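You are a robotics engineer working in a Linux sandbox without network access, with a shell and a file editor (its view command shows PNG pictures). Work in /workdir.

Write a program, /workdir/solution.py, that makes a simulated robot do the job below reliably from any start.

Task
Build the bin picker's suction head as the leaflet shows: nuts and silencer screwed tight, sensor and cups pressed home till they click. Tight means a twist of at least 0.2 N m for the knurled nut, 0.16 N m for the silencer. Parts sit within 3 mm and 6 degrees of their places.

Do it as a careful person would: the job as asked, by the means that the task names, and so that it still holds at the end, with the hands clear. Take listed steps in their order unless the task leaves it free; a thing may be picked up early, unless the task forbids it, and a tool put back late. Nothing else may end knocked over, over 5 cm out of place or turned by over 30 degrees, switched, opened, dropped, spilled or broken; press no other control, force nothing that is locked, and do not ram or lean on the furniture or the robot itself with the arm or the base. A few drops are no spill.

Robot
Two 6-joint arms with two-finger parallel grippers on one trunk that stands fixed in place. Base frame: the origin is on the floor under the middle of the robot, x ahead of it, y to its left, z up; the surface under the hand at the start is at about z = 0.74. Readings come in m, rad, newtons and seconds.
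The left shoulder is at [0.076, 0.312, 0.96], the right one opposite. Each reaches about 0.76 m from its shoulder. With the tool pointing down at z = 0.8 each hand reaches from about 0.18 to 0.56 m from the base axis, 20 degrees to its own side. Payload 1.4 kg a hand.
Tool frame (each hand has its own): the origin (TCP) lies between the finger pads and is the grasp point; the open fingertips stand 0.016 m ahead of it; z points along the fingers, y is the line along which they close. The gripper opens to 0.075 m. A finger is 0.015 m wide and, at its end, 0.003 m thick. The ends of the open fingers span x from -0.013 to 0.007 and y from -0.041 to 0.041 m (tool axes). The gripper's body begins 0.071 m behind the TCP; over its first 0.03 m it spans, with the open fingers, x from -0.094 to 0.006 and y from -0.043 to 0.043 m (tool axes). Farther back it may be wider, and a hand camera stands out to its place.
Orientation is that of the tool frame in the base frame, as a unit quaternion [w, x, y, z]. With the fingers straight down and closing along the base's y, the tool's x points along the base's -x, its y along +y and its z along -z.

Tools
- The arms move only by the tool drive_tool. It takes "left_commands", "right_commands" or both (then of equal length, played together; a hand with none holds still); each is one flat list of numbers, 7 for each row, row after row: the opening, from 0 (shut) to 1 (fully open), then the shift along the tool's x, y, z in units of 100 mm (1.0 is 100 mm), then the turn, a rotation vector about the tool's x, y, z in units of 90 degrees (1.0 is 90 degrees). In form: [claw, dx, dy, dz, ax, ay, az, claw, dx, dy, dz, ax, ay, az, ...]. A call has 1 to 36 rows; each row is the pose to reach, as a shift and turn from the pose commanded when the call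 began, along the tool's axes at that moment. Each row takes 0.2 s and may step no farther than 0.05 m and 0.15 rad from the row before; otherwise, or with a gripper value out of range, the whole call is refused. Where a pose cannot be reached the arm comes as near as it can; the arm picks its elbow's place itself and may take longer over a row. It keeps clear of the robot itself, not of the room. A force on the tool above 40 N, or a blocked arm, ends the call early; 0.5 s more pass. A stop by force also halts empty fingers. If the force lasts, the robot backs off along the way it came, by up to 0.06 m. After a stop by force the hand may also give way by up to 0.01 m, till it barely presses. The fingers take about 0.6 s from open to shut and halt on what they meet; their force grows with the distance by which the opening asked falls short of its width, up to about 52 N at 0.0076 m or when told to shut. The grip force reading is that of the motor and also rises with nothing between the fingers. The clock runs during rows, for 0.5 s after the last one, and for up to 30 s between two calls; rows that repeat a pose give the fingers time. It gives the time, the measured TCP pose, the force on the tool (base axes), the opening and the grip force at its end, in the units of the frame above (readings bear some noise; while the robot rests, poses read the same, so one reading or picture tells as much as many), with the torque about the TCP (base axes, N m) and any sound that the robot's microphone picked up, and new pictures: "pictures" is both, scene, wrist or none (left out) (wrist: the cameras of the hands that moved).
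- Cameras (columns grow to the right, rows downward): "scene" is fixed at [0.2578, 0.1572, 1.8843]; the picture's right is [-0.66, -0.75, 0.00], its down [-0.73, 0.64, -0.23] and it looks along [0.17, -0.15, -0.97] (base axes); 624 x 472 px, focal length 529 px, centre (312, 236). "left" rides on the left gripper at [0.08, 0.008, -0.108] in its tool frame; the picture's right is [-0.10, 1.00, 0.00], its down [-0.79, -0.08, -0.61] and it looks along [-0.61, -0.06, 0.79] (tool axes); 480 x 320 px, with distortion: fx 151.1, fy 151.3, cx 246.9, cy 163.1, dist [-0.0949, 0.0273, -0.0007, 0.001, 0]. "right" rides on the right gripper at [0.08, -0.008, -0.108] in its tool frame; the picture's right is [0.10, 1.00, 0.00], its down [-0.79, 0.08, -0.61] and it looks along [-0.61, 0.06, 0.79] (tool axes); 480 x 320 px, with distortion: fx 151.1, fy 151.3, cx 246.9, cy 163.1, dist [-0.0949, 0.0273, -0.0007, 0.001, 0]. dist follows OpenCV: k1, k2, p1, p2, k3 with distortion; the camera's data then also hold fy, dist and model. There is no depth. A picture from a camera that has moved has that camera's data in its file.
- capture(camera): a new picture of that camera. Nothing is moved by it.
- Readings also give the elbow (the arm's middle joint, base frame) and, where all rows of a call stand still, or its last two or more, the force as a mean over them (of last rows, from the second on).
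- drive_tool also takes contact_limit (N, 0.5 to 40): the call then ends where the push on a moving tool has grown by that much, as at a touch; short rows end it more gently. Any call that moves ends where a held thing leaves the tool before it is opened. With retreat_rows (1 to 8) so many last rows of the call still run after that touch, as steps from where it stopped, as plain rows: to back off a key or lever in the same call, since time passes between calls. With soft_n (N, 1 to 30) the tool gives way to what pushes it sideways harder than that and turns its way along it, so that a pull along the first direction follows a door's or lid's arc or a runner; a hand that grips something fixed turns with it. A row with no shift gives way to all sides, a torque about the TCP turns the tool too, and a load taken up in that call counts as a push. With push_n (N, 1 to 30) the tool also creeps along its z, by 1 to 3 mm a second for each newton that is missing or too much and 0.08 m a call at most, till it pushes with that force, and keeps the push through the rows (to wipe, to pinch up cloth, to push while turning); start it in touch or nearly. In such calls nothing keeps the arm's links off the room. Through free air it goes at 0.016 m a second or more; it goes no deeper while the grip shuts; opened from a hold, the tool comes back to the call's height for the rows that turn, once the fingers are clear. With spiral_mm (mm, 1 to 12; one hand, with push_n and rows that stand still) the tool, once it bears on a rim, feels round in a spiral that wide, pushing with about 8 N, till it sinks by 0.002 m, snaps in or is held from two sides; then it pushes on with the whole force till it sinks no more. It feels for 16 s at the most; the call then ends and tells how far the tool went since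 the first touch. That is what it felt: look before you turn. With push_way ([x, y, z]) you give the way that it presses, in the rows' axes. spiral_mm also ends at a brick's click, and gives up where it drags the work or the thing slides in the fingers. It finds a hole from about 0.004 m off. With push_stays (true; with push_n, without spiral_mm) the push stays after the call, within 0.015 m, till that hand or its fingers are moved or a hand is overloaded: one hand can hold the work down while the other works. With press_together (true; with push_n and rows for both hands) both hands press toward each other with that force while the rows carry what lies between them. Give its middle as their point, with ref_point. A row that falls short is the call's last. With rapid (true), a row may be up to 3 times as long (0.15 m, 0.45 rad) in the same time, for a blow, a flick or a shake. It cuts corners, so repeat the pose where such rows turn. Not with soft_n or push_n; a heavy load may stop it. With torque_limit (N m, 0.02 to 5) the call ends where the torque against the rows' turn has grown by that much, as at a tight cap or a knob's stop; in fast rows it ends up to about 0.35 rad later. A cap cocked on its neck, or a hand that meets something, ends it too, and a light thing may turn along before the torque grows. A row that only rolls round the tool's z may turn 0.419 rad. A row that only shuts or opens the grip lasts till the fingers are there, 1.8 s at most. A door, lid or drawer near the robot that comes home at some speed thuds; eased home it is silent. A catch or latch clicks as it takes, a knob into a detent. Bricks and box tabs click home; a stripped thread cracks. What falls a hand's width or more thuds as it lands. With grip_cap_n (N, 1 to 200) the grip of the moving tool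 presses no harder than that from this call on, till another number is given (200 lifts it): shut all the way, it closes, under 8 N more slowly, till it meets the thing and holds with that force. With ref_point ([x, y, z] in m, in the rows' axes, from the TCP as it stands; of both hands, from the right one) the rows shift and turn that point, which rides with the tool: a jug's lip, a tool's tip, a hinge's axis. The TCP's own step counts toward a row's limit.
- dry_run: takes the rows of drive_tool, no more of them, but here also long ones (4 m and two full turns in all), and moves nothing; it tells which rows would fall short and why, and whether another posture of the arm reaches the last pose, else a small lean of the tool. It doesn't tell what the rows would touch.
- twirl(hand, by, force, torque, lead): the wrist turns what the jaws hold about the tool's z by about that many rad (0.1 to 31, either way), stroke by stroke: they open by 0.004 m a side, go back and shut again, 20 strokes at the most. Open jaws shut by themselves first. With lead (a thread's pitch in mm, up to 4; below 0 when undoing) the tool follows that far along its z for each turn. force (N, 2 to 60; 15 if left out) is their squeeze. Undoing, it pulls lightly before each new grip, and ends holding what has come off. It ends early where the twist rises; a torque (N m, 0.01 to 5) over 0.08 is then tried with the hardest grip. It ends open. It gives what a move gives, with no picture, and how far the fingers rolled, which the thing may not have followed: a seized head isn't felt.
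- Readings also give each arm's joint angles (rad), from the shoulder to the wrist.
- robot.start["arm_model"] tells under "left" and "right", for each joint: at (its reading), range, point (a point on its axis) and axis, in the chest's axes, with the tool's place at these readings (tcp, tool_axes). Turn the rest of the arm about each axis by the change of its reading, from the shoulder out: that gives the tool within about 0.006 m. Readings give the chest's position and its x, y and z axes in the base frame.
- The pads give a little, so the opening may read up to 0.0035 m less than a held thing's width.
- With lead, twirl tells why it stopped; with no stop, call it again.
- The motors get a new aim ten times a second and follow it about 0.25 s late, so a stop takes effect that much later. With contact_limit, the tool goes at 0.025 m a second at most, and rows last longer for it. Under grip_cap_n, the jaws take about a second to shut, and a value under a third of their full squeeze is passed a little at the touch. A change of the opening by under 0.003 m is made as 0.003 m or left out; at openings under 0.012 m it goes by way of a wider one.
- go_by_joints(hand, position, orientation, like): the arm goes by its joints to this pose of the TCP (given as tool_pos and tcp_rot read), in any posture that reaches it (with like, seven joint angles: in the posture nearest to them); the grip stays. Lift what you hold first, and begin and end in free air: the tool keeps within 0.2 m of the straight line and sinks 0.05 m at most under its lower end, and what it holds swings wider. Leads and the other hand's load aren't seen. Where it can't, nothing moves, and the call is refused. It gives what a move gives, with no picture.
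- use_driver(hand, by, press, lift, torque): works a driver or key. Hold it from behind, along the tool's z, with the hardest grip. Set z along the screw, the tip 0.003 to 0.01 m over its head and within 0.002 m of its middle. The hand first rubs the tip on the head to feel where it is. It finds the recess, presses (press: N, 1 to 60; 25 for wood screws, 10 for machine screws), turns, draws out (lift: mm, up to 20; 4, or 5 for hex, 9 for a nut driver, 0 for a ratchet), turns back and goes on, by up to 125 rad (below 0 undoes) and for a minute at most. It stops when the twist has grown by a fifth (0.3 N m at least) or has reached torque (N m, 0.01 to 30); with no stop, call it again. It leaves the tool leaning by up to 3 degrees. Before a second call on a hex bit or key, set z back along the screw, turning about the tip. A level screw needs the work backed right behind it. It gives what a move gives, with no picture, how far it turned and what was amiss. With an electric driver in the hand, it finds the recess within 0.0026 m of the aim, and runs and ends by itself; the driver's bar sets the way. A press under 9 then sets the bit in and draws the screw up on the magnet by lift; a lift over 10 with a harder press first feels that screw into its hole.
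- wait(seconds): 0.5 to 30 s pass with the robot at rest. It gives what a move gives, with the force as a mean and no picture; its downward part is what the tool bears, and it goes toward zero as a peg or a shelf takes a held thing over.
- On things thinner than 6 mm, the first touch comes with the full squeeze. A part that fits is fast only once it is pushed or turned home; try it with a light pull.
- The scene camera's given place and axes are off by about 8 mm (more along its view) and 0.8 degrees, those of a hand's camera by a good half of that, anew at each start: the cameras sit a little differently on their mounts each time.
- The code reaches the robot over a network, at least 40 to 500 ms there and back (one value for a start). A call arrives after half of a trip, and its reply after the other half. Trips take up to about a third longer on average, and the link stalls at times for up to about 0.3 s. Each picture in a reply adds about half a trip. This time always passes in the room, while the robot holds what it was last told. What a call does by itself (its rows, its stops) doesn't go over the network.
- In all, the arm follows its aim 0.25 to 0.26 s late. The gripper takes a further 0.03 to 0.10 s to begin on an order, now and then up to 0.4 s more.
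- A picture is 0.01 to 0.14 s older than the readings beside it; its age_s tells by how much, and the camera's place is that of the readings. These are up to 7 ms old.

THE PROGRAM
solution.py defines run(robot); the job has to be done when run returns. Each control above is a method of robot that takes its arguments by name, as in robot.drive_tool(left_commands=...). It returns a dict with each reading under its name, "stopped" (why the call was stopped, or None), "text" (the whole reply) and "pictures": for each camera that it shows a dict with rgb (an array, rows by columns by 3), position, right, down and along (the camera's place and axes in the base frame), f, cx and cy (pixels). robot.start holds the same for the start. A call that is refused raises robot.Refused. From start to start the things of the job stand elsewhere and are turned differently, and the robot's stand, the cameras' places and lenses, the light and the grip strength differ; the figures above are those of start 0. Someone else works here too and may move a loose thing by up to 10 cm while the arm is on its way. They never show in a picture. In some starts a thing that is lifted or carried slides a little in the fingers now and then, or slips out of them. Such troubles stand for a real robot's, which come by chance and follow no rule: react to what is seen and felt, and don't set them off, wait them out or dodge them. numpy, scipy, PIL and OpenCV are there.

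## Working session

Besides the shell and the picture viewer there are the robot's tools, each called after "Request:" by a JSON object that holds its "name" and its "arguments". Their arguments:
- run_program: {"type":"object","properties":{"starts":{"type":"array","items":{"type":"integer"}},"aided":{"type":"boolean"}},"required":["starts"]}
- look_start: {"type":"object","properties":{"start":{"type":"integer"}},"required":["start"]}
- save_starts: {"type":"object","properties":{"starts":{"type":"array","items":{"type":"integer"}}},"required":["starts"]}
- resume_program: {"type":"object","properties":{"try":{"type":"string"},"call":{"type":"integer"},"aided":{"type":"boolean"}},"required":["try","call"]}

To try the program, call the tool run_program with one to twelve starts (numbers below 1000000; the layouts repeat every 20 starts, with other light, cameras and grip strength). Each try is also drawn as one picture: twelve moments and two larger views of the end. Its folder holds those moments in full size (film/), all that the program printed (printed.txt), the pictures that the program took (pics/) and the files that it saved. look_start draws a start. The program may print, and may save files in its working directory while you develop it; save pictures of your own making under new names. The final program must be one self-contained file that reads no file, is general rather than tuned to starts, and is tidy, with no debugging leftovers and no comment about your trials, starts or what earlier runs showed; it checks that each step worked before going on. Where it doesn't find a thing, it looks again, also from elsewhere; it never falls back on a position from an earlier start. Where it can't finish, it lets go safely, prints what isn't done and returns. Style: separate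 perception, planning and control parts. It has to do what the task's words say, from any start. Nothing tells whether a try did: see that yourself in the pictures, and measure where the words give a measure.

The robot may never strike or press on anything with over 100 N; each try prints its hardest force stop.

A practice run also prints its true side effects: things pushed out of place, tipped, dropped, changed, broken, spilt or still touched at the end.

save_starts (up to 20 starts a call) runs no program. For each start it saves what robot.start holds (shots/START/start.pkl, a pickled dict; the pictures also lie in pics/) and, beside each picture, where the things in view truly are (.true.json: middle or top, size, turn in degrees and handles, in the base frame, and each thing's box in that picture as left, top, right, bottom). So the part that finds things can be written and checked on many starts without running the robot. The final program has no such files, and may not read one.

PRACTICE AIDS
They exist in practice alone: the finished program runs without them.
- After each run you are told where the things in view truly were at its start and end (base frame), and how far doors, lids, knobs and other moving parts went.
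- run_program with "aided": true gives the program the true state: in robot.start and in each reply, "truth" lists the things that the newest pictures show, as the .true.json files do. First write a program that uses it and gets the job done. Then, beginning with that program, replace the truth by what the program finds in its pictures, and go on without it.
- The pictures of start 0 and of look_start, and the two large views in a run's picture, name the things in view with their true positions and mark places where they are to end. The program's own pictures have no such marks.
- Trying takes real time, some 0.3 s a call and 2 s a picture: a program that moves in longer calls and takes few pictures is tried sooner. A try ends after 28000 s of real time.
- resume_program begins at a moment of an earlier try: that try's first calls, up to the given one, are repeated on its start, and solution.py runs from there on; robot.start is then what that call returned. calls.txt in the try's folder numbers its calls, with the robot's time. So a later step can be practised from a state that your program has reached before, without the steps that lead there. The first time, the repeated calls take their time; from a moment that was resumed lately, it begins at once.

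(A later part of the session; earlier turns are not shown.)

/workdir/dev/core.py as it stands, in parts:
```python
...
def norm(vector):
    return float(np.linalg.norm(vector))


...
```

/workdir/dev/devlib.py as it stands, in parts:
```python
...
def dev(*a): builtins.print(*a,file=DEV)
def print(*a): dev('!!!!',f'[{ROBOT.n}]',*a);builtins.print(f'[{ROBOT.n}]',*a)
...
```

```bash
cd /workdir; cat dev/u4.py; echo ------; cat dev/u5.py; echo ------; cat dev/u3.py; echo -----; cat dev/devlib.py
```

```text
from replay import *
import core,re,time
class Done(Exception): pass
class Fake:
    Refused=KeyError
    def __init__(s,R): s.R=R;s.n=0;s.start=s.rep(0)
    def rep(s,n):
        r=dict(s.R.reply(n));r['pictures']={c:s.R.picture(n,c) for c in r.get('pictures',{}) if (n,c) in s.R.files};return r
    def drive_tool(s,**k):
        s.n+=1;return s.rep(s.n)
OUT=[]
def confirm(self,kind,guesses,views):
    found,tried=[],[]
    for score,T in guesses:
        thing,slotted=Thing(kind,T),kind in RACKED and T[2,3]>TABLE+2
        doubt,reaches=(((15,15,0,0,0,0.05),(8,5,3,2,1.5)) if thing.long else ((1,1,0,0,0,0),(2,1.5)) if slotted else ((6,6,0,0,0,0),(4,2.5,1.5)))
        if self.has_room(thing) and all(norm(thing.place-place)>5+10*thing.long for place in tried):
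            tried.append(thing.place)
            support=fit(views,[thing],{thing:doubt},reaches,near(self.things,thing.place,200),steady=True)
            tried.append(thing.place);shown=share(support[thing],150 if thing.long else 35)
            OUT.append((kind,slotted,score,shown,support[thing],thing.place.copy(),[fit([v],[thing],{},(1.5,),near(self.things,thing.place,200),steady=True)[thing] for v in views] if False else None))
            if shown>0.5 and (thing.long or shown+score>1.05): found.append((shown+score,thing))
    return [thing for _,thing in sorted(found,key=lambda pair:-pair[0])]
NAMES={'filter cartridge':'filter','ejector nozzle':'nozzle','gasket':'gasket','cup plate':'plate','knurled nut':'nut','silencer':'silencer','proximity sensor':'sensor','large suction cup':'large cup','small suction cup':'small cup'}
if __name__=='__main__':
    Bench.confirm=confirm;Job.search=lambda s,p=None:None;ALL=[]
    for d in sys.argv[2:]:
        R=Run(d);job=Job(Fake(R));OUT.clear();job.survey();tr=R.reply(0)['truth']
        for n in range(1,8): tr=tr+(R.reply(n).get('truth') or [])
        for k,sl,sc,sh,su,p,_ in OUT:
            ds=[norm(np.array(t['centre'][:2])*1e3-p[:2]) for t in tr if NAMES.get(t['name'])==k]
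            if ds: ALL.append((d,k,sl,sc,sh,su,p,min(ds)<15))
        print(d,job.bench.missing(),flush=True)
    pickle.dump(ALL,open(sys.argv[1],'wb'))
------
import pickle,numpy as np
A=pickle.load(open('/tmp/a.pkl','rb'))+pickle.load(open('/tmp/b.pkl','rb'))
for k in sorted({a[1] for a in A}):
  for sl in (True,False):
    for tr in (True,False):
        B=[a for a in A if a[1]==k and a[2]==sl and a[7]==tr]
        if tr: B=[max([c for c in B if c[0]==b[0] and np.linalg.norm(c[6]-b[6])<25],key=lambda c:c[4]+c[3]) for b in B];B=list({id(b):b for b in B}.values())
        B.sort(key=lambda a:a[4]*(1 if tr else -1))
        if B: print(k,'slot' if sl else 'table',tr,len(B),f'med {np.median([b[4] for b in B]):.2f}',' '.join(f'{b[4]:.2f}+{b[3]:.2f}({b[0][-3:]})' for b in B[:5]))
------
from replay import *
R=Run('046_start136');ims=[]
for n in (420,421):
    r=R.rec(n);b,h,l=R.scene(r,'pred')
    anchor=b.fixture_near(next((t.place for t in l),h.true[:3,3]));things=[t for t in b.things if t is anchor or t in l or t in b.around(h)]
    doubts={t:(2,2,0,0,0,0.01*t.long) for t in things if t is not anchor}|l
    v=h.view((4,4,4,0.02,0.02,0.02));q,s,f=align(v,things,doubts,(0,));print(n,q,{t.kind:c for t,c in s.items() if c[1]})
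    for t in things: t.T=f[t]
    ims.append(overlay(v,things,2))
R=Run('046_start134')
for n in (20,24):
    r=R.rec(n);b,h,l=R.scene(r);ims.append(overlay(h.view((0,)*6),b.things,2))
grid(ims,2)
-----
# ---- dev helpers
import pickle,time,os,sys,traceback,builtins,types
np.set_printoptions(suppress=True,linewidth=220,formatter={'float':lambda x:f'{x:.1f}'},legacy='1.25')
LOG=[];LOOKS=[];SNAPS={};DEV=open('dev.txt','w',buffering=1)
def dev(*a): builtins.print(*a,file=DEV)
def print(*a): dev('!!!!',f'[{ROBOT.n}]',*a);builtins.print(f'[{ROBOT.n}]',*a)
NAMES={'filter cartridge':'filter','ejector nozzle':'nozzle','gasket':'gasket','cup plate':'plate','knurled nut':'nut','silencer':'silencer','proximity sensor':'sensor','large suction cup':'large cup','small suction cup':'small cup'}
class Spy:
    def __init__(s,robot):
        s.r=robot;s.start=robot.start;s.Refused=robot.Refused;s.n=0;s.last=robot.start;s.truth=robot.start.get('truth');s.t0=time.time()
        s.keep('start',{},robot.start)
    job=None
    def keep(s,name,kw,r):
        LOG.append((name,kw,{k:({c:{a:b for a,b in p.items() if a!='rgb'} for c,p in v.items()} if k=='pictures' else v) for k,v in r.items()},time.time()-s.t0))
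        for c,p in r.get('pictures',{}).items(): p['call']=s.n;p['cam']=c
    def __getattr__(s,name):
        f=getattr(s.r,name)
        def g(**kw):
            s.n+=1;r=f(**kw);s.last=r;s.keep(name,kw,r)
            if r.get('truth') and r.get('pictures'): s.truth=r['truth']
            return r
        return g
def true_of(robot,thing):
    ts=[t for t in (robot.truth or []) if NAMES.get(t['name'])==thing.kind]
    if not ts: return None
    c=carry(thing.T,(0,0,thing.height/2))
    try:
        M=robot.job.bench.one('manifold').T;o=np.array([50,-50,0])*(start_no()%20==16)
        Y=pose(np.array([565.5,49.5,740])+o);c=carry(Y@inverse(M),c)
    except Exception: pass
    t=min(ts,key=lambda t:norm(np.array(t['centre'])*1e3-c))
    return np.array(t['centre'])*1e3,c,t
def tell(robot,hand,tag,thing=None,goal=None):
    s=f'[{robot.n}] {hand.side[0]} {tag} w={hand.width:.1f} F={hand.force} Mz={hand.moment[2]:.2f}'
    if goal is not None:
        d=difference(hand.true,goal);s+=f' off={d[:3]} {d[3:]/DEG}'
    if thing is not None and hand.picture is not None:
        r=true_of(robot,thing)
        if r: s+=f' TRUE={r[0].round().astype(int)} {r[2]["tilt"]}/{r[2]["yaw"]:.0f} e-t={r[1]-r[0]}'
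    if robot.last.get('stopped'): s+=' STOP '+str(robot.last['stopped'])
    dev(s)
def state(self,hand):
    return dict(call=hand.picture['call'],side=hand.side,pred=hand.true,read=hand.read,lag=hand.lag,mount=hand.mount,gain=hand.gain,width=hand.width,grip=hand.grip,
             load=self.things.index(hand.load) if hand.load in self.things else None,things=[(t.kind,t.T,t.fitted) for t in self.things],fallen=[t.fallen for t in self.things])
_look=Bench.look
def look(self,hand,loose=None):
    pred=hand.true;rec=state(self,hand);rec['loose']={self.things.index(t):d for t,d in (loose or {}).items()};LOOKS.append(rec)
    r=_look(self,hand,loose);rec['true']=hand.true;rec['after']=[t.T for t in self.things]
    fx=max((q for t,q in r.items() if t.kind in FIXTURES),default=-1)
    tell(hand.robot,hand,getattr(hand,'who','')+f' q={fx:.2f} sur={difference(hand.true,pred)[:3]} '+' '.join(f'{t.kind}:{r.get(t,-1):.2f}' for t in loose or {}),hand.load or next(iter(loose or {}),None),getattr(hand,'goal',None))
    return r
Bench.look=look
def save(): pickle.dump((LOG,LOOKS),open('log.pkl','wb'));pickle.dump(SNAPS,open('snaps.pkl','wb'))
_follow=Hand.follow
def follow(self,legs,picture=False,**o):
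    try: return _follow(self,legs,picture,**o)
    finally:
        self.goal=next((l.goal for l in legs[::-1] if l.goal is not None),None);self.who=sys._getframe(1).f_code.co_name
        if self.who=='travel': self.who=sys._getframe(2).f_code.co_name
        if not picture or self.reply['stopped'] or self.emptied: tell(self.robot,self,self.who,None,self.goal)
        snd=[l for l in self.reply['text'].splitlines() if not l.startswith(('left_','right_','chest','time_s','right joints','left joints','stops so far'))]
        if snd: dev('      TEXT',snd)
Hand.follow=follow
_m=types.ModuleType('core');sys.modules['core']=_m
for _n,_c in list(globals().items()):
    if isinstance(_c,type) and _c.__module__==__name__: _c.__module__='core';setattr(_m,_n,_c)
Hand.__getstate__=lambda h:{k:v for k,v in h.__dict__.items() if k not in('robot','reply','picture')}
Job.__getstate__=lambda h:{k:v for k,v in h.__dict__.items() if k not in('robot',)}
Bench.__getstate__=lambda h:dict(h.__dict__,last_view=None)
Thing.__getstate__=lambda t:dict(t.__dict__,shapes=None)
def _ss(t,d): t.__dict__.update(d);t.__dict__.setdefault('fallen',False);t.shapes=(FALLEN if t.fallen else MODELS)[t.kind]
Thing.__setstate__=_ss
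def mark(name):
    dev(f'######## {name} call {ROBOT.n} t={ROBOT.last["time_s"]:.0f} cpu={time.process_time():.0f} real={time.time()-ROBOT.t0:.0f}');SNAPS[ROBOT.n]=pickle.dumps(ROBOT.job)
def restore(robot,run,call):
    job=pickle.loads(pickle.load(open(f'/workdir/runs/{run}/snaps.pkl','rb'))[call]);robot.n=call;LOG[0][1]['n0']=call
    for p in robot.start.get('pictures',{}).values(): p['call']=call
    for h in job.hands: h.robot=robot;h.reply=robot.start;h.picture=robot.start.get('pictures',{}).get(h.side)
    job.robot=robot;robot.job=job
    return job
def start_no(): return int(os.getcwd().split('start')[-1].split('_')[0])
_init=Job.__init__
RESUME=None
def init(self,robot):
    if RESUME: self.__dict__.update(restore(robot,*RESUME).__dict__)
    else: _init(self,robot)
    robot.job=self
Job.__init__=init
_run=run
def run(robot):
    global ROBOT
    ROBOT=robot=Spy(robot)
    try: globals().get('exp',_run)(robot)
    except Exception: traceback.print_exc(file=sys.stdout);traceback.print_exc(file=DEV)
    finally: mark('end');save()
_lwl=Job.look_with_load
def lwl(self,hand):
    g=hand.grip;q=_lwl(self,hand);d=difference(hand.true@hand.grip,hand.true@g)
    r=true_of(hand.robot,hand.load);LOOKS[-1]['grip2']=hand.grip
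    dev(f'      load q={q:.2f} moved={d[:3]} {d[3:]/DEG} foot={hand.load.place} rv={rotvec(hand.load.T[:3,:3])/DEG}',f'e-t={r[1]-r[0]}' if r else '')
    return q
Job.look_with_load=lwl
def _wrap(name,before):
    f=getattr(Job,name)
    def g(self,*a,**k): before(self,*a,**k);return f(self,*a,**k)
    setattr(Job,name,g)
def desc(w): return f"{w.hand.side[0]} c={w.cost:.1f} ln={np.degrees(np.arccos(-w.grasp[2,2])):.0f} h={yaw_of(w.grasp)/DEG:.0f}>{'' if w.headings is None else np.degrees(w.headings).round().astype(int).tolist()}"
_wrap('fit_part',lambda s,*a:mark(f'fit {a}'))
_wrap('recover',lambda s,*a:mark(f'recover {a}'))
_wrap('pick',lambda s,w,t:dev(f'---- pick {t.kind} {t.place} {desc(w)}'))
_survey=Job.survey
def survey(self):
    _survey(self);dev('SURVEY',self.bench.one('manifold').place,f"{yaw_of(self.bench.one('manifold').T)/DEG:.1f}",*[f'{t.kind}{(r[1]-r[0])[:2]}' for t in self.bench.things for r in [true_of(ROBOT,t)] if r])
Job.survey=survey
_build=Job.build
def build(self):
    try: _build(self)
    except Trouble: raise
    except Exception: traceback.print_exc(file=sys.stdout);traceback.print_exc(file=DEV);raise
Job.build=build
def _bs(b,d): b.__dict__.update(d);b.__dict__.setdefault('phantoms',[]);b.dropped=b.__dict__.get('dropped') if isinstance(b.__dict__.get('dropped'),dict) else {}
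Bench.__setstate__=_bs
def att(t): return f'{t.kind} mid={t.middle} tilt={tilt_of(t.T)/DEG:.0f} yaw={np.arctan2(t.axis[1],t.axis[0])/DEG:.0f}'
_fs=Bench.fit_attitude
def fs(self,*a):
    r=_fs(self,*a);dev(f'      attitude {r[0]:.2f} {att(r[1])}');return r
Bench.fit_attitude=fs
_wrap('stand_up',lambda s,t:mark(f'stand up {att(t)}'))
_wrap('lay_down',lambda s,h:dev(f'---- lay down axis={h.grip[:3,2]*10} lean={plan_tipping(h.grip[:3,2])[1]/DEG:.0f}'))
```

```bash
cd /workdir; cat src/c_tracking.py; sed -n 1,106p src/a_geometry.py
```

```text
# ======================================================================================
# Perception: fitting the models' edges to the pictures
# ======================================================================================

def picture_pose(picture):
    axes = np.array([picture['right'], picture['down'], picture['along']]).T
    return pose(np.array(picture['position']) * 1000, Rotation.from_matrix(axes).as_matrix())


class View:
    """A picture and the pose of its camera; doubt is how far that may be off, as a twist about the pivot."""

    def __init__(self, picture, T, doubt=(0,) * 6, pivot=None, gain=1.0, riders=()):
        self.picture = picture
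        self.image = picture['rgb'].astype(np.float32) * np.float32(gain)
        self.T, self.expected, self.doubt = T, T, np.array(doubt, float)
        self.pivot = T[:3, 3] if pivot is None else pivot
        self.riders = list(riders)      # solids that move with the camera: (shapes, pose in its frame)
        self.reading = None             # what the arm read as the picture was taken

    @property
    def eye(self):
        return self.T[:3, 3]

    def project(self, points, T=None):
        """Pixels of the points, and which of them lie in the picture."""
        T, lens = self.T if T is None else T, self.picture
        local = (points - T[:3, 3]) @ T[:3, :3]
        x, y = local[:, :2].T / np.maximum(local[:, 2], 0.1)
        r = np.minimum(x * x + y * y, 9)
        k1, k2, p1, p2, k3 = lens.get('dist', np.zeros(5))
        radial = 1 + r * (k1 + r * (k2 + r * k3))
        u = (x * radial + 2 * p1 * x * y + p2 * (r + 2 * x * x)) * lens['f'] + lens['cx']
        v = (y * radial + p1 * (r + 2 * y * y) + 2 * p2 * x * y) * lens.get('fy', lens['f']) + lens['cy']
        rows, columns = self.image.shape[:2]
        return np.c_[u, v], (local[:, 2] > 15) & (r < 4.5) & (u > 3) & (u < columns - 4) & (v > 3) & (v < rows - 4)

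    def colours(self, pixels):
        pixels = np.atleast_3d(pixels.T).T.astype(np.float32) if pixels.ndim == 2 else pixels.astype(np.float32)
        return cv2.remap(self.image, pixels[..., 0], pixels[..., 1], cv2.INTER_CUBIC, borderMode=cv2.BORDER_REPLICATE)

    def hidden(self, points, things):
        """Which points lie behind the things or behind what rides with the camera."""
        behind = np.zeros(len(points), bool)
        length = np.linalg.norm(points - self.eye, axis=1)
        for shapes, T in [(t.shapes, t.T) for t in things] + [(s, self.T @ T) for s, T in self.riders]:
            eye, sight = carry(inverse(T), self.eye), (points - self.eye) @ T[:3, :3]
            for planes in (shape.planes for shape in shapes if shape.planes is not None):
                rate = sight @ planes[:, :3].T
                reach = -(planes[:, :3] @ eye + planes[:, 3] + 0.3) / np.where(np.abs(rate) < 1e-9, 1e-9, rate)
                enter, leave = np.where(rate < 0, reach, 0).max(1), np.where(rate >= 0, reach, 9).min(1)
                behind |= (enter < leave) & (enter < 1 - 1 / length)
        return behind


class Edges:
    """The edge points of some things that a view should show."""

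    def __init__(self, view, things, others=()):
        rows = [np.zeros((0, 13))]
        for k, thing in enumerate(things):
            R, eye = thing.T[:3, :3], carry(inverse(thing.T), view.eye)
            for points, tangent, outward, tint, shows in (e for shape in thing.shapes for e in shape.edges(eye)):
                rows.append(np.c_[carry(thing.T, points), tangent @ R.T, outward @ R.T,
                                  np.tile(np.r_[TINTS[tint], k], (len(points), 1))][shows])
        rows = np.vstack(rows)
        rows = rows[view.project(rows[:, :3])[1]]
        rows = rows[~view.hidden(rows[:, :3], [*things, *others])]
        self.view, self.points, self.tint, self.owner = view, rows[:, :3], rows[:, 9:12], rows[:, 12].astype(int)
        self.pixels = view.project(self.points)[0]
        along = view.project(self.points + 0.1 * rows[:, 3:6])[0] - self.pixels
        out = view.project(self.points + 0.1 * rows[:, 6:9])[0] - self.pixels
        normal = along[:, ::-1] * [1, -1] / (np.linalg.norm(along, axis=1, keepdims=True) + 1e-12)
        self.normal = normal * np.where((normal * out).sum(1) < 0, -1, 1)[:, None]

    def seek(self, reach):
        """How far along each normal the edge lies in the picture (pixels), and how sharp it is there."""
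        if not len(self.points):
            return np.zeros(0), np.zeros(0)
        step = 0.25
        s = np.arange(-reach - 1, reach + 1.01, step)
        line = self.pixels[:, None] + s[None, :, None] * self.normal[:, None]
        across = (self.normal[:, ::-1] * [1, -1])[:, None]
        colours = sum(self.view.colours(line + k * across) for k in (-0.6, 0, 0.6)) / 3
        light = np.minimum(0.35 + colours.mean((1, 2)) / 130, 1)
        profile = (colours * self.tint[:, None]).sum(2) / light[:, None]
        fall, s = (profile[:, :-6] - profile[:, 6:]) / (6 * step), s[3:-3]
        peak = (fall[:, 1:-1] >= fall[:, :-2]) & (fall[:, 1:-1] > fall[:, 2:])
        merit = np.where(peak, fall[:, 1:-1], 0) * np.exp(-0.5 * (s[1:-1] / reach) ** 2)
        i, j = np.arange(len(fall)), merit.argmax(1) + 1
        a, b, c = fall[i, j - 1], fall[i, j], fall[i, j + 1]
        return s[j] + step * np.clip(0.5 * (a - c) / np.minimum(a - 2 * b + c, -1e-6), -1, 1), b * (merit.max(1) > 0)

    def gradient(self):
        """Pixels along each normal per millimetre that the point moves."""
        return np.stack([((self.view.project(self.points + 0.1 * axis)[0] - self.pixels) * self.normal).sum(1) / 0.1
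                         for axis in np.eye(3)], axis=1)

    def contrast(self, pixels, blur=1.0):
        """Mean evidence (0 to 1) for the edges lying at each of several sets of pixels."""
        step = self.view.colours(pixels - blur * self.normal) - self.view.colours(pixels + blur * self.normal)
        return np.clip((step * self.tint).sum(2) / 40, -0.3, 1).mean(1)


def fit(views, things, doubts, reaches=(5, 3, 2, 1.5), others=(), hinge=(0, 0, 0), steady=False):
    """Moves the cameras, and the things that have a doubt, till the edges match the pictures.

    Things turn about the hinge in their own frame. Returns, for each thing, how many of its edge points were matched and how many should show.
    """
    movers = list(views) + [thing for thing in things if thing in doubts]
    doubt = np.concatenate([view.doubt * (not steady) for view in views] + [doubts[thing] for thing in movers[len(views):]])
    starts = [view.expected for view in views] + [thing.T for thing in movers[len(views):]]
    anchors = [carry(inverse(view.expected), view.pivot) for view in views] + [hinge] * (len(movers) - len(views))
    free = doubt > 0
    for reach in reaches:
        pivots = [carry(mover.T, anchor) for mover, anchor in zip(movers, anchors)]
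        slopes, offsets, sharpness, owners = [], [], [], []
        for v, view in enumerate(views):
            edges = Edges(view, things, others)
            pull, slope = edges.gradient(), np.zeros((len(edges.points), len(doubt)))
            for m, mover in enumerate(movers):
                if m == v or m >= len(views):
                    sign = -1.0 if m == v else (edges.owner == things.index(mover))[:, None]
                    slope[:, 6 * m:6 * m + 6] = sign * np.c_[pull, np.cross(edges.points - pivots[m], pull)]
            for store, value in zip((slopes, offsets, sharpness, owners), (slope, *edges.seek(reach), edges.owner)):
                store.append(value)
        slope, offset, sharp, owner = (np.concatenate(x) for x in (slopes, offsets, sharpness, owners))
        slope = slope[:, free] * doubt[free]
        gone = np.concatenate([np.r_[pivot - carry(start, anchor), difference(mover.T, start)[3:]]
                               for mover, start, anchor, pivot in zip(movers, starts, anchors, pivots)])[free] / doubt[free]
        change, noise = np.zeros(free.sum()), max(0.6, reach / 3)
        for _ in range(8):
            weight = np.clip((sharp - 4) / 14, 0, 1) / noise ** 2 / (1 + ((slope @ change - offset) / (0.6 * noise)) ** 2)
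            change = np.linalg.solve((slope.T * weight) @ slope + np.eye(len(change)), (slope.T * weight) @ offset - gone)
        twists = np.zeros(len(doubt))
        twists[free] = change * doubt[free]
        for mover, twist, pivot in zip(movers, twists.reshape(-1, 6), pivots):
            mover.T = twisted(mover.T, twist, pivot)
    matched = (sharp > 5) & (np.abs(slope @ change - offset) < 0.8)
    return {thing: (int(matched[owner == k].sum()), int((owner == k).sum())) for k, thing in enumerate(things)}


def share(support, least=10):
    matched, shown = support
    return matched / max(shown, least)


def swing_camera(view, things, span):
    """Turns the camera, by up to span, to where the things' edges match best."""
    for span, n in ((span, 6), (span / 5, 2)):
        edges = Edges(view, things)
        if not len(edges.points):
            return
        steps = np.linspace(-span, span, 2 * n + 1)
        options = [view.T @ pose(axes=rot([a, b, c])) for a in steps for b in steps for c in steps[::2]]
        pixels = np.array([view.project(edges.points, T)[0] for T in options])
        view.T = options[int(np.argmax(edges.contrast(pixels, 1 + 15 * span)))]


def agreement(support):
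    """The share of edge points that matched, but for one thing that may have been moved; none if a fixture is amiss."""
    total = np.sum(list(support.values()), axis=0)
    if any(thing.kind in FIXTURES and counts[1] > max(total[1] / 5, 40) and share(counts) < 0.45 for thing, counts in support.items()):
        return 0.0
    moved = [counts for thing, counts in support.items() if thing.kind not in FIXTURES and share(counts) < 0.3]
    return max(share(total - counts, 60) for counts in [(0, 0), *moved])


def align(view, things, doubts, spans):
    """Fits the view's pose, and the things that have a doubt, from swings of several spans till the edges match.

    Returns how well they agree, each thing's counts and each thing's pose as fitted.
    """
    before, tries = {thing: thing.T for thing in things}, []
    for span in spans:
        view.T = view.expected
        if span:
            swing_camera(view, things, span)
        support = fit([view], things, doubts, (8, 5, 3, 2, 1.5) if span else (5, 3, 2, 1.5))
        tries.append((agreement(support), support, {thing: thing.T for thing in things}, view.T))
        for thing in things:
            thing.T = before[thing]
        if tries[-1][0] > 0.7:
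            break
    quality, support, found, view.T = max(tries, key=lambda result: result[0])
    return quality, support, found


def fit_mount(pictures, mount, width, gain):
    """The camera's pose on the gripper, from where it shows the fingers."""
    fingers = Thing('fingers', pose(), shapes=finger_outline(width))
    views = [View(picture, mount, gain=gain) for picture in pictures]
    fit(views, [fingers], {fingers: (8, 8, 8, 0, 0, 0)}, (10, 8, 5, 3, 2, 1.5))
    return inverse(fingers.T) @ mount


# ======================================================================================
# Perception: finding things by their colours
# ======================================================================================

PALETTE = dict(table=(140, 100, 64), blue=(25, 70, 130), red=(210, 70, 45), white=(200, 190, 175), dark=(45, 43, 40),
               green=(45, 140, 55), yellow=(215, 160, 25))
# A kind's colour, and the width, length and mean height of the patch that it shows in that colour.
PATCHES = {'manifold': ('blue', 54, 363, 62), 'gasket': ('red', 56, 240, 3), 'plate': ('white', 60, 240, 9),
           'rack': ('dark', 54, 255, 5), 'tray': ('dark', 52, 230, 4),
           'large cup': ('green', 36, 36, 28), 'small cup': ('yellow', 28, 28, 28),
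           'nut': ('white', 28, 28, 13), 'silencer': ('dark', 36, 36, 20),
           'sensor': ('yellow', 18, 18, 42), 'nozzle': ('yellow', 14, 14, 35), 'filter': ('dark', 20, 20, 20)}
FALLEN_PATCHES = {'large cup': ('green', 34, 34, 18), 'small cup': ('yellow', 28, 28, 14), 'nut': ('white', 18, 18, 20),
                  'silencer': ('dark', 34, 34, 16), 'sensor': ('yellow', 14, 14, 10), 'nozzle': ('yellow', 14, 14, 12),
                  'filter': ('white', 18, 18, 12)}


def hue(colours):
    log = np.log(np.maximum(colours, 0) + 14.0)
    return log - 0.6 * log.mean(-1, keepdims=True)


def table_gain(views):
    """The gain on red, green and blue that gives the table its usual colour in these views."""
    points = np.array([(x, y, TABLE) for x in range(300, 650, 10) for y in range(-450, 450, 10)], float)
    colours = []
    for view in views:
        pixels, inside = view.project(points)
        colours.append(view.colours(pixels)[0][inside & ~view.hidden(points, [])])
    gain = np.array(PALETTE['table']) / np.maximum(np.median(np.vstack(colours), axis=0), 10)
    return np.clip(gain / gain[1], 0.75, 1.3) * np.clip(gain[1], 0.5, 2)


class Chart:
    """The colours in a view, laid out on the table's plane; what the things hide is left blank."""
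    STEP = 3.0

    def __init__(self, view, things=()):
        x, y = np.meshgrid(np.arange(200, 800, self.STEP), np.arange(-660, 660, self.STEP))
        self.eye, self.points = view.eye, np.dstack([x, y, np.full_like(x, TABLE)])
        pixels, inside = view.project(self.points.reshape(-1, 3))
        self.known = (inside & ~view.hidden(self.points.reshape(-1, 3), [])).reshape(x.shape)
        seen = hue(view.colours(pixels.reshape(*x.shape, 2)))
        self.labels = np.argmin([((seen - hue(np.array(colour))) ** 2).sum(2) for colour in PALETTE.values()], axis=0)
        self.labels[view.hidden(self.points.reshape(-1, 3), things).reshape(x.shape)] = -1

    def guesses(self, kind, floor, count, fallen=False):
        """Scores and poses of the patches that look most like such a thing standing at that height, or fallen."""
        colour, width, length, height = (FALLEN_PATCHES if fallen else PATCHES)[kind]
        scale = (self.eye[2] - TABLE) / (self.eye[2] - floor - height)
        evidence = (((self.labels == list(PALETTE).index(colour)) - 0.5) * self.known).astype(np.float32)
        reach = int((length / 2 + 20) * scale / self.STEP)
        x, y = np.mgrid[-reach:reach + 1, -reach:reach + 1][::-1] * self.STEP / scale
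        yaws, scores = np.arange(-90, 90, 4) * DEG if length > width else [0.0], []
        for yaw in yaws:
            across, along = np.abs(x * np.cos(yaw) + y * np.sin(yaw)), np.abs(y * np.cos(yaw) - x * np.sin(yaw))
            outside = np.maximum(across - width / 2, along - length / 2) if length > width else np.hypot(x, y) - width / 2
            core = (np.hypot(x, y) < 7.5) & (kind == 'nut' and not fallen)
            inner, band = (outside < 0) & ~core, (outside > 2) & (outside < 12)
            kernel = inner / inner.sum() - (band + 3 * core) / (band + 3 * core).sum()
            scores.append(cv2.filter2D(evidence, -1, kernel.astype(np.float32)))
        score, turn, found = np.max(scores, axis=0), np.argmax(scores, axis=0), []
        while len(found) < count and score.max() > 0.12:
            peak = np.unravel_index(score.argmax(), score.shape)
            place = self.eye + (self.points[peak] - self.eye) / scale
            if np.hypot(place[0], abs(place[1]) - 250) < 720:
                found.append((score[peak], pose(np.r_[place[:2], floor], rot(UP * yaws[turn[peak]]))))
            score[np.linalg.norm(self.points - self.points[peak], axis=2) < 0.4 * (width + length) * scale] = 0
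        return found


"""Builds the bin picker's suction head with two arms, guided by their wrist cameras.

Lengths are in millimetres, angles in radians unless named otherwise, poses are 4 x 4 matrices
in the robot's base frame.
"""
import cv2
import numpy as np
from scipy.spatial import ConvexHull
from scipy.spatial.transform import Rotation

DEG = np.pi / 180
UP = np.array([0.0, 0.0, 1.0])
TABLE = 740.0


class Trouble(Exception):
    """A step did not work."""


class Stopped(Trouble):
    """An arm did not get to the end of its move."""


class Lost(Trouble):
    """A thing is no longer at the place where it was believed to be."""

    def __init__(self, message, place):
        super().__init__(message)
        self.place = place


# ======================================================================================
# Geometry
# ======================================================================================

def rot(vector):
    return cv2.Rodrigues(np.asarray(vector, float))[0]


def rotvec(matrix):
    return Rotation.from_matrix(matrix).as_rotvec()


def pose(place=(0, 0, 0), axes=np.eye(3)):
    T = np.eye(4)
    T[:3, :3], T[:3, 3] = axes, place
    return T


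def inverse(T):
    return pose(-T[:3, :3].T @ T[:3, 3], T[:3, :3].T)


def carry(T, points):
    return np.asarray(points, float) @ T[:3, :3].T + T[:3, 3]


def shifted(T, shift):
    return pose(T[:3, 3] + shift, T[:3, :3])


def twisted(T, twist, pivot=None):
    """T turned by twist[3:] about the pivot (its own origin by default), then shifted by twist[:3]."""
    pivot = T[:3, 3] if pivot is None else pivot
    R = rot(twist[3:])
    return pose(pivot + R @ (T[:3, 3] - pivot) + twist[:3], R @ T[:3, :3])


def turned(T, angle, pivot):
    """T turned about the vertical through the pivot."""
    return twisted(T, np.r_[0, 0, 0, 0, 0, angle], pivot)


def difference(A, B):
    """The twist that takes B to A."""
    return np.r_[A[:3, 3] - B[:3, 3], rotvec(A[:3, :3] @ B[:3, :3].T)]


def norm(vector):
    return float(np.linalg.norm(vector))


def wrap(angle):
    return (angle + np.pi) % (2 * np.pi) - np.pi


def yaw_of(T):
    return np.arctan2(-T[0, 1], T[1, 1])


def tilt_of(T):
    return np.arccos(np.clip(T[2, 2], -1, 1))


def tool_axes(heading, lean):
    """Fingers down, leaning forward along the heading, with the jaws closing level."""
    return rot(UP * heading) @ rot([0, -lean, 0]) @ np.diag([-1.0, 1.0, -1.0])


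def between(A, B, step, turn):
    """Poses along the straight way from A (left out) to B."""
    twist = difference(B, A)
    n = int(max(1, np.ceil(norm(twist[:3]) / step), np.ceil(norm(twist[3:]) / turn)))
    return [twisted(A, twist * k / n) for k in range(1, n + 1)]
```

```bash
cd /workdir; cat runs/046_start134/printed.txt | head -20; grep -n "filter" runs/046_start134/dev.txt | head -60 | cut -c1-220
```

```text
[25] Trying again, as the jaws closed to 32 mm on the filter.
[31] Trying again, as the jaws closed to 28 mm on the filter.
[35] Trying again, as the jaws closed to 28 mm on the filter.
[42] Trying again, as the jaws closed to 32 mm on the filter.
[49] Trying again, as the jaws closed to 0 mm on the filter.
[54] Trying again, as the left arm was stopped: stopped in row 1 (left hand): the held thing left the tool; the commanded pose is now the measured one.
[56] Trying again, as the filter is not where it was.
[422] Trying again, as the large cup is not where it was.
[470] The suction head is built.
2:SURVEY [566.0 52.4 740.0] 0.2 gasket[-0.2 -2.3] plate[-0.2 0.3] large cup[-0.8 -0.3] large cup[-0.9 -0.5] small cup[-1.0 0.6] small cup[0.3 -0.8] sensor[0.7 -3.0] nozzle[0.0 -2.0] filter[-0.0 -1.8] filter[-0.1 -2.2] fi
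21:######## fit ('filter', 60) call 19 t=70 cpu=20 real=136
22:---- pick filter [457.1 476.5 740.0] l c=5.9 ln=45 h=14>[-20]
23:[20] l move q=1.00 sur=[-0.7 -0.8 -1.5] filter:0.45 w=31.5 F=[0.2 -0.4 1.1] Mz=0.00 off=[-2.0 -1.9 -2.8] [-0.7 0.0 0.1] TRUE=[ 476 -180  757] 0/-90 e-t=[-17.9 654.7 -3.9]
24:[20] l move q=1.00 sur=[-0.0 0.0 0.1] filter:0.44 w=31.5 F=[0.2 -0.4 1.1] Mz=0.00 off=[-2.1 -1.8 -2.8] [-0.7 0.0 0.0] TRUE=[ 476 -180  757] 0/-90 e-t=[-17.4 655.0 -4.1]
25:[21] l settle q=0.99 sur=[1.1 -0.6 0.7] filter:0.34 w=31.5 F=[-2.1 -1.2 3.2] Mz=-0.01 off=[6.7 1.6 8.5] [0.3 -1.8 -0.4] TRUE=[ 476 -180  757] 0/-90 e-t=[-17.4 655.0 -4.0]
26:[22] l settle q=1.00 sur=[1.5 -0.9 -1.1] filter:0.39 w=27.4 F=[-0.1 -0.2 1.1] Mz=0.01 off=[6.6 0.9 4.1] [0.4 -1.8 -0.2] TRUE=[ 476 -180  757] 0/-90 e-t=[-17.4 655.0 -4.0]
27:[23] l settle q=0.99 sur=[-0.1 -0.7 -0.1] filter:0.33 w=31.2 F=[0.9 -0.1 -1.1] Mz=0.03 off=[2.2 0.5 0.8] [0.3 -0.6 0.1] TRUE=[ 476 -180  757] 0/-90 e-t=[-17.4 655.0 -4.0]
28:[24] l settle q=1.00 sur=[-0.6 -0.6 0.2] filter:0.39 w=31.2 F=[0.6 -1.1 -1.1] Mz=0.01 off=[1.8 -0.1 1.0] [0.3 -0.4 0.3] TRUE=[ 476 -180  757] 0/-90 e-t=[-17.4 655.0 -4.0]
29:[25] l pick q=0.99 sur=[0.7 0.5 -0.2] filter:0.43 w=31.5 F=[0.6 -0.2 0.4] Mz=0.05 TRUE=[ 476 -180  757] 0/-90 e-t=[-17.5 654.9 -4.9]
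30:!!!! [25] Trying again, as the jaws closed to 32 mm on the filter.
32:######## fit ('filter', 60) call 26 t=90 cpu=23 real=162
33:---- pick filter [457.7 477.5 740.0] l c=9.0 ln=54 h=14>[-20]
34:[27] l move q=0.97 sur=[-1.6 -1.6 0.4] filter:0.34 w=30.8 F=[0.0 0.6 0.8] Mz=-0.01 off=[-5.3 -3.5 -3.1] [-0.3 1.5 0.1] TRUE=[ 476 -180  757] 0/-90 e-t=[-17.5 654.9 -4.0]
35:[27] l move q=0.97 sur=[-0.1 -0.1 0.0] filter:0.33 w=30.8 F=[0.0 0.6 0.8] Mz=-0.01 off=[-5.4 -3.6 -3.1] [-0.3 1.5 0.1] TRUE=[ 476 -180  757] 0/-90 e-t=[-17.5 654.9 -4.0]
36:[28] l settle q=0.88 sur=[-0.0 0.5 -0.2] filter:0.28 w=31.2 F=[-0.1 -0.7 3.6] Mz=0.00 off=[0.1 0.6 -2.3] [-0.1 0.1 -0.2] TRUE=[ 476 -180  757] 0/-90 e-t=[-17.5 654.9 -4.0]
37:[29] l settle q=0.93 sur=[-0.8 1.2 -0.5] filter:0.19 w=30.8 F=[0.8 2.1 -2.2] Mz=-0.03 off=[-4.4 -0.5 -2.6] [-0.3 0.9 0.3] TRUE=[ 476 -180  757] 0/-90 e-t=[-17.5 654.9 -4.0]
38:[30] l settle q=0.93 sur=[0.6 -0.4 0.1] filter:0.17 w=31.2 F=[-0.1 -0.8 -0.2] Mz=0.04 off=[-0.7 -0.8 -0.7] [-0.2 0.5 -0.2] TRUE=[ 476 -180  757] 0/-90 e-t=[-17.5 654.9 -4.0]
39:[31] l pick q=0.94 sur=[-0.4 0.8 -0.5] filter:0.14 w=28.1 F=[-0.9 -0.4 1.5] Mz=-0.10 TRUE=[ 476 -180  757] 0/-90 e-t=[-17.5 654.9 -4.0]
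40:!!!! [31] Trying again, as the jaws closed to 28 mm on the filter.
42:######## fit ('filter', 60) call 32 t=106 cpu=27 real=184
43:---- pick filter [457.7 477.5 740.0] l c=9.0 ln=54 h=14>[-20]
44:[33] l move q=0.99 sur=[-0.2 -1.2 0.6] filter:0.39 w=32.7 F=[-0.5 0.1 1.1] Mz=0.01 off=[-1.3 -2.6 -2.0] [-0.2 0.8 -0.1] TRUE=[ 476 -180  757] 0/-90 e-t=[-17.5 654.9 -4.0]
45:[33] l move q=0.99 sur=[-0.2 -0.1 0.0] filter:0.39 w=32.7 F=[-0.5 0.1 1.1] Mz=0.01 off=[-1.5 -2.7 -1.9] [-0.2 0.7 -0.1] TRUE=[ 476 -180  757] 0/-90 e-t=[-17.5 654.9 -4.0]
46:[34] l settle q=0.96 sur=[0.1 -0.5 0.0] filter:0.11 w=32.7 F=[-0.5 -1.2 1.1] Mz=0.00 off=[-0.7 -1.0 -0.6] [-0.1 0.4 0.2] TRUE=[ 476 -180  757] 0/-90 e-t=[-17.5 654.9 -4.0]
47:[35] l pick q=0.96 sur=[-0.2 1.3 -0.1] filter:0.22 w=28.1 F=[-0.8 -0.7 2.0] Mz=-0.03 TRUE=[ 476 -180  757] 0/-90 e-t=[-17.5 654.9 -4.0]
48:!!!! [35] Trying again, as the jaws closed to 28 mm on the filter.
50:######## fit ('filter', 60) call 36 t=118 cpu=30 real=200
51:---- pick filter [457.7 477.5 740.0] l c=9.0 ln=54 h=14>[-20]
52:[37] l move q=1.00 sur=[-0.8 0.2 0.3] filter:0.38 w=30.8 F=[-0.4 -0.1 1.9] Mz=-0.01 off=[-2.2 -0.4 -0.1] [-0.1 0.3 0.3] TRUE=[ 476 -180  757] 0/-90 e-t=[-17.5 654.9 -4.0]
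53:[37] l move q=1.00 sur=[0.0 0.0 -0.0] filter:0.41 w=30.8 F=[-0.4 -0.1 1.9] Mz=-0.01 off=[-2.2 -0.4 -0.1] [-0.1 0.3 0.3] TRUE=[ 476 -180  757] 0/-90 e-t=[-18.2 655.3 -4.0]
54:[38] l settle q=1.00 sur=[0.5 -0.4 0.2] filter:0.26 w=30.8 F=[-3.0 -1.7 4.4] Mz=0.02 off=[4.9 0.9 7.9] [0.4 -1.4 -0.3] TRUE=[ 476 -180  757] 0/-90 e-t=[-18.2 655.3 -4.0]
55:[39] l settle q=0.97 sur=[0.3 -0.5 0.0] filter:0.24 w=30.8 F=[-1.0 -0.3 2.6] Mz=0.02 off=[5.2 0.9 6.7] [0.6 -1.5 -0.3] TRUE=[ 476 -180  757] 0/-90 e-t=[-18.2 655.3 -4.0]
56:[40] l settle q=0.97 sur=[0.7 -0.5 0.1] filter:0.28 w=30.8 F=[-1.4 -1.5 4.0] Mz=0.01 off=[5.3 1.0 6.3] [0.4 -1.6 -0.5] TRUE=[ 476 -180  757] 0/-90 e-t=[-18.2 655.3 -4.0]
57:[41] l settle q=0.95 sur=[1.0 0.4 -0.2] filter:0.21 w=30.8 F=[-0.9 0.4 2.9] Mz=-0.01 off=[5.9 1.7 5.3] [0.3 -1.5 -0.7] TRUE=[ 476 -180  757] 0/-90 e-t=[-18.2 655.3 -4.0]
58:[42] l pick q=0.97 sur=[-0.1 0.3 0.1] filter:0.21 w=31.5 F=[-1.4 -0.8 2.7] Mz=-0.01 TRUE=[ 476 -180  757] 0/-90 e-t=[-18.2 655.3 -4.0]
59:!!!! [42] Trying again, as the jaws closed to 32 mm on the filter.
61:######## fit ('filter', 60) call 43 t=135 cpu=34 real=225
62:---- pick filter [457.0 477.9 740.0] l c=6.7 ln=42 h=4>[-20]
63:[44] l move q=0.99 sur=[-0.2 0.5 -0.1] filter:0.34 w=30.4 F=[-4.4 -2.7 1.9] Mz=-0.03 off=[-7.3 -2.6 -9.1] [-0.5 1.7 0.7] TRUE=[ 476 -180  757] 0/-90 e-t=[-18.2 655.3 -4.0]
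64:[44] l move q=0.99 sur=[0.1 0.1 -0.0] filter:0.41 w=30.4 F=[-4.4 -2.7 1.9] Mz=-0.03 off=[-7.2 -2.6 -9.2] [-0.5 1.7 0.6] TRUE=[ 476 -180  757] 0/-90 e-t=[-18.4 656.6 -3.9]
65:[45] l settle q=0.99 sur=[-0.6 -0.5 -0.0] filter:0.35 w=30.4 F=[0.4 -0.2 1.1] Mz=0.01 off=[-4.0 -1.1 -4.4] [-0.1 1.2 0.9] TRUE=[ 476 -180  757] 0/-90 e-t=[-18.4 656.6 -4.0]
66:[46] l settle q=1.00 sur=[-0.6 0.0 -0.2] filter:0.50 w=30.4 F=[0.2 -0.7 -0.6] Mz=0.01 off=[-2.4 -0.2 -2.4] [-0.2 0.9 0.2] TRUE=[ 476 -180  757] 0/-90 e-t=[-18.5 657.1 -3.9]
67:[47] l settle q=1.00 sur=[0.3 0.2 -0.2] filter:0.47 w=30.4 F=[0.8 -0.4 -0.8] Mz=-0.01 off=[-1.5 -0.7 -2.3] [-0.2 0.6 0.1] TRUE=[ 476 -180  757] 0/-90 e-t=[-18.5 657.5 -3.9]
68:[48] l settle q=1.00 sur=[0.1 -0.6 0.0] filter:0.39 w=30.4 F=[0.5 -0.4 0.0] Mz=0.05 off=[-0.6 -0.5 -1.7] [-0.1 0.2 0.1] TRUE=[ 476 -180  757] 0/-90 e-t=[-18.5 657.5 -4.0]
69:[49] l pick q=1.00 sur=[0.0 1.3 0.0] filter:0.45 w=0.0 F=[-0.1 0.2 -0.1] Mz=0.02 TRUE=[ 476 -180  757] 0/-90 e-t=[-18.5 657.6 -3.8]
70:!!!! [49] Trying again, as the jaws closed to 0 mm on the filter.
72:######## fit ('filter', 60) call 50 t=150 cpu=36 real=244
73:---- pick filter [456.7 480.1 740.0] l c=6.7 ln=42 h=4>[-20]
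74:[51] l move q=1.00 sur=[-0.5 0.3 0.5] filter:0.42 w=31.2 F=[-2.7 -1.8 2.6] Mz=0.06 off=[-3.8 1.1 -2.8] [-0.2 0.3 0.4] TRUE=[ 476 -180  757] 0/-90 e-t=[-18.3 658.0 -3.9]
75:[51] l move q=1.00 sur=[-0.1 -0.0 0.1] filter:0.43 w=31.2 F=[-2.7 -1.8 2.6] Mz=0.06 off=[-3.9 1.0 -2.8] [-0.2 0.4 0.5] TRUE=[ 476 -180  757] 0/-90 e-t=[-18.0 658.1 -4.0]
76:[52] l settle q=1.00 sur=[-0.3 -0.1 0.4] filter:0.57 w=31.2 F=[-0.5 0.7 0.6] Mz=-0.01 off=[-2.0 -1.0 -2.7] [-0.2 0.5 0.1] TRUE=[ 476 -180  757] 0/-90 e-t=[-18.1 658.2 -4.2]
77:[53] l settle q=1.00 sur=[0.1 -0.4 -0.5] filter:0.42 w=31.2 F=[0.2 0.6 -0.5] Mz=0.01 off=[-0.1 -0.5 -1.2] [-0.1 0.2 -0.2] TRUE=[ 476 -180  757] 0/-90 e-t=[-18.1 658.2 -4.0]
82:######## fit ('filter', 60) call 55 t=162 cpu=37 real=260
83:---- pick filter [457.1 480.7 740.0] l c=7.1 ln=42 h=-6>[-20]
84:[56] l move q=1.00 sur=[1.1 -0.7 -0.0] filter:0.31 w=31.2 F=[0.6 -0.5 1.2] Mz=0.08 off=[1.1 -0.7 8.1] [-0.1 -0.2 -0.1] TRUE=[ 476 -180  757] 0/-90 e-t=[-18.1 658.2 -4.0]
85:[56] l move q=1.00 sur=[0.1 -0.1 -0.0] filter:0.26 w=31.2 F=[0.6 -0.5 1.2] Mz=0.08 off=[1.1 -0.8 8.1] [-0.1 -0.2 -0.1] TRUE=[ 476 -180  757] 0/-90 e-t=[-18.1 658.2 -4.0]
86:!!!! [56] Trying again, as the filter is not where it was.
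94:######## fit ('filter', 60) call 62 t=194 cpu=49 real=299
95:---- pick filter [477.2 -179.2 744.0] l c=2.1 ln=42 h=-49>[-20]
```

```bash
cd /workdir; cat > dev/u6.py <<'E'
import re,glob,collections,numpy as np
D=collections.defaultdict(list)
for f in sorted(glob.glob('/workdir/runs/0[34][1236]_start*/dev.txt')):
    L=open(f).read().splitlines()
    for i,l in enumerate(L):
        if l.startswith('---- pick'):
            v=None
            for m in L[i+1:i+8]:
                r=re.match(r'\[(\d+)\] . move q=([\d.-]+) sur=\[.*?\] ([a-z ]+):([\d.-]+) .*e-t=\[(.*)\]',m)
                if r: v=(r[3],float(r[4]),np.linalg.norm(np.array(r[5].split(),float)[:2]),f.split('/')[3],r[1])
                elif v: break
            if v: D[v[0]].append(v[1:])
for k,v in D.items():
    ok=sorted(x for x in v if x[1]<5 and x[0]>=0);bad=sorted((x for x in v if x[1]>=5),reverse=True)
    print(k,len(ok),f'med {np.median([x[0] for x in ok]):.2f}',' '.join(f'{x[0]:.2f}({x[2][:3]}_{x[2][9:]}@{x[3]})' for x in ok[:5]),'| BAD',' '.join(f'{x[0]:.2f}/{x[1]:.0f}({x[2][:3]}_{x[2][9:]}@{x[3]})' for x in bad[:6]))
E
python3 dev/u6.py
```

```text
silencer 54 med 0.98 0.82(046_136@301) 0.82(032_104@273) 0.87(046_144@272) 0.89(032_85@11) 0.89(033_5@11) | BAD 0.23/14(042_127@35)
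nozzle 53 med 0.67 0.43(032_103@9) 0.50(042_123@21) 0.53(033_111@9) 0.53(033_113@9) 0.54(046_139@9) | BAD 
filter 217 med 0.88 0.52(032_106@27) 0.53(046_136@47) 0.55(046_141@27) 0.56(033_116@35) 0.58(032_108@31) | BAD 0.44/655(046_134@20) 0.43/658(046_134@51) 0.41/657(046_134@44) 0.41/656(046_134@37) 0.39/655(046_134@33) 0.33/655(046_134@27)
gasket 45 med 0.93 0.88(032_85@79) 0.89(033_116@62) 0.89(033_111@51) 0.89(032_103@60) 0.90(041_129@58) | BAD 0.95/5(046_138@51)
plate 44 med 0.79 0.75(041_129@70) 0.75(041_128@67) 0.76(033_112@90) 0.77(046_140@67) 0.77(046_142@61) | BAD 
nut 90 med 0.85 0.54(033_113@161) 0.55(032_102@75) 0.57(032_103@174) 0.58(041_123@165) 0.60(032_107@70) | BAD 0.13/240(043_123@118) 0.08/72(041_120@76) 0.04/59(033_117@169) 0.00/90(046_133@172) 0.00/79(033_112@189) 0.00/54(032_100@177)
sensor 79 med 0.79 0.58(043_120@84) 0.58(043_120@44) 0.58(043_120@142) 0.60(043_120@166) 0.60(043_120@134) | BAD 0.50/6(043_120@19)
small cup 87 med 0.97 0.80(033_111@332) 0.82(042_120@58) 0.82(033_118@343) 0.88(032_107@392) 0.88(032_103@350) | BAD 
large cup 88 med 0.91 0.67(046_140@351) 0.68(046_134@443) 0.71(041_123@348) 0.73(032_100@458) 0.73(032_106@340) | BAD 0.21/56(046_134@422)
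```

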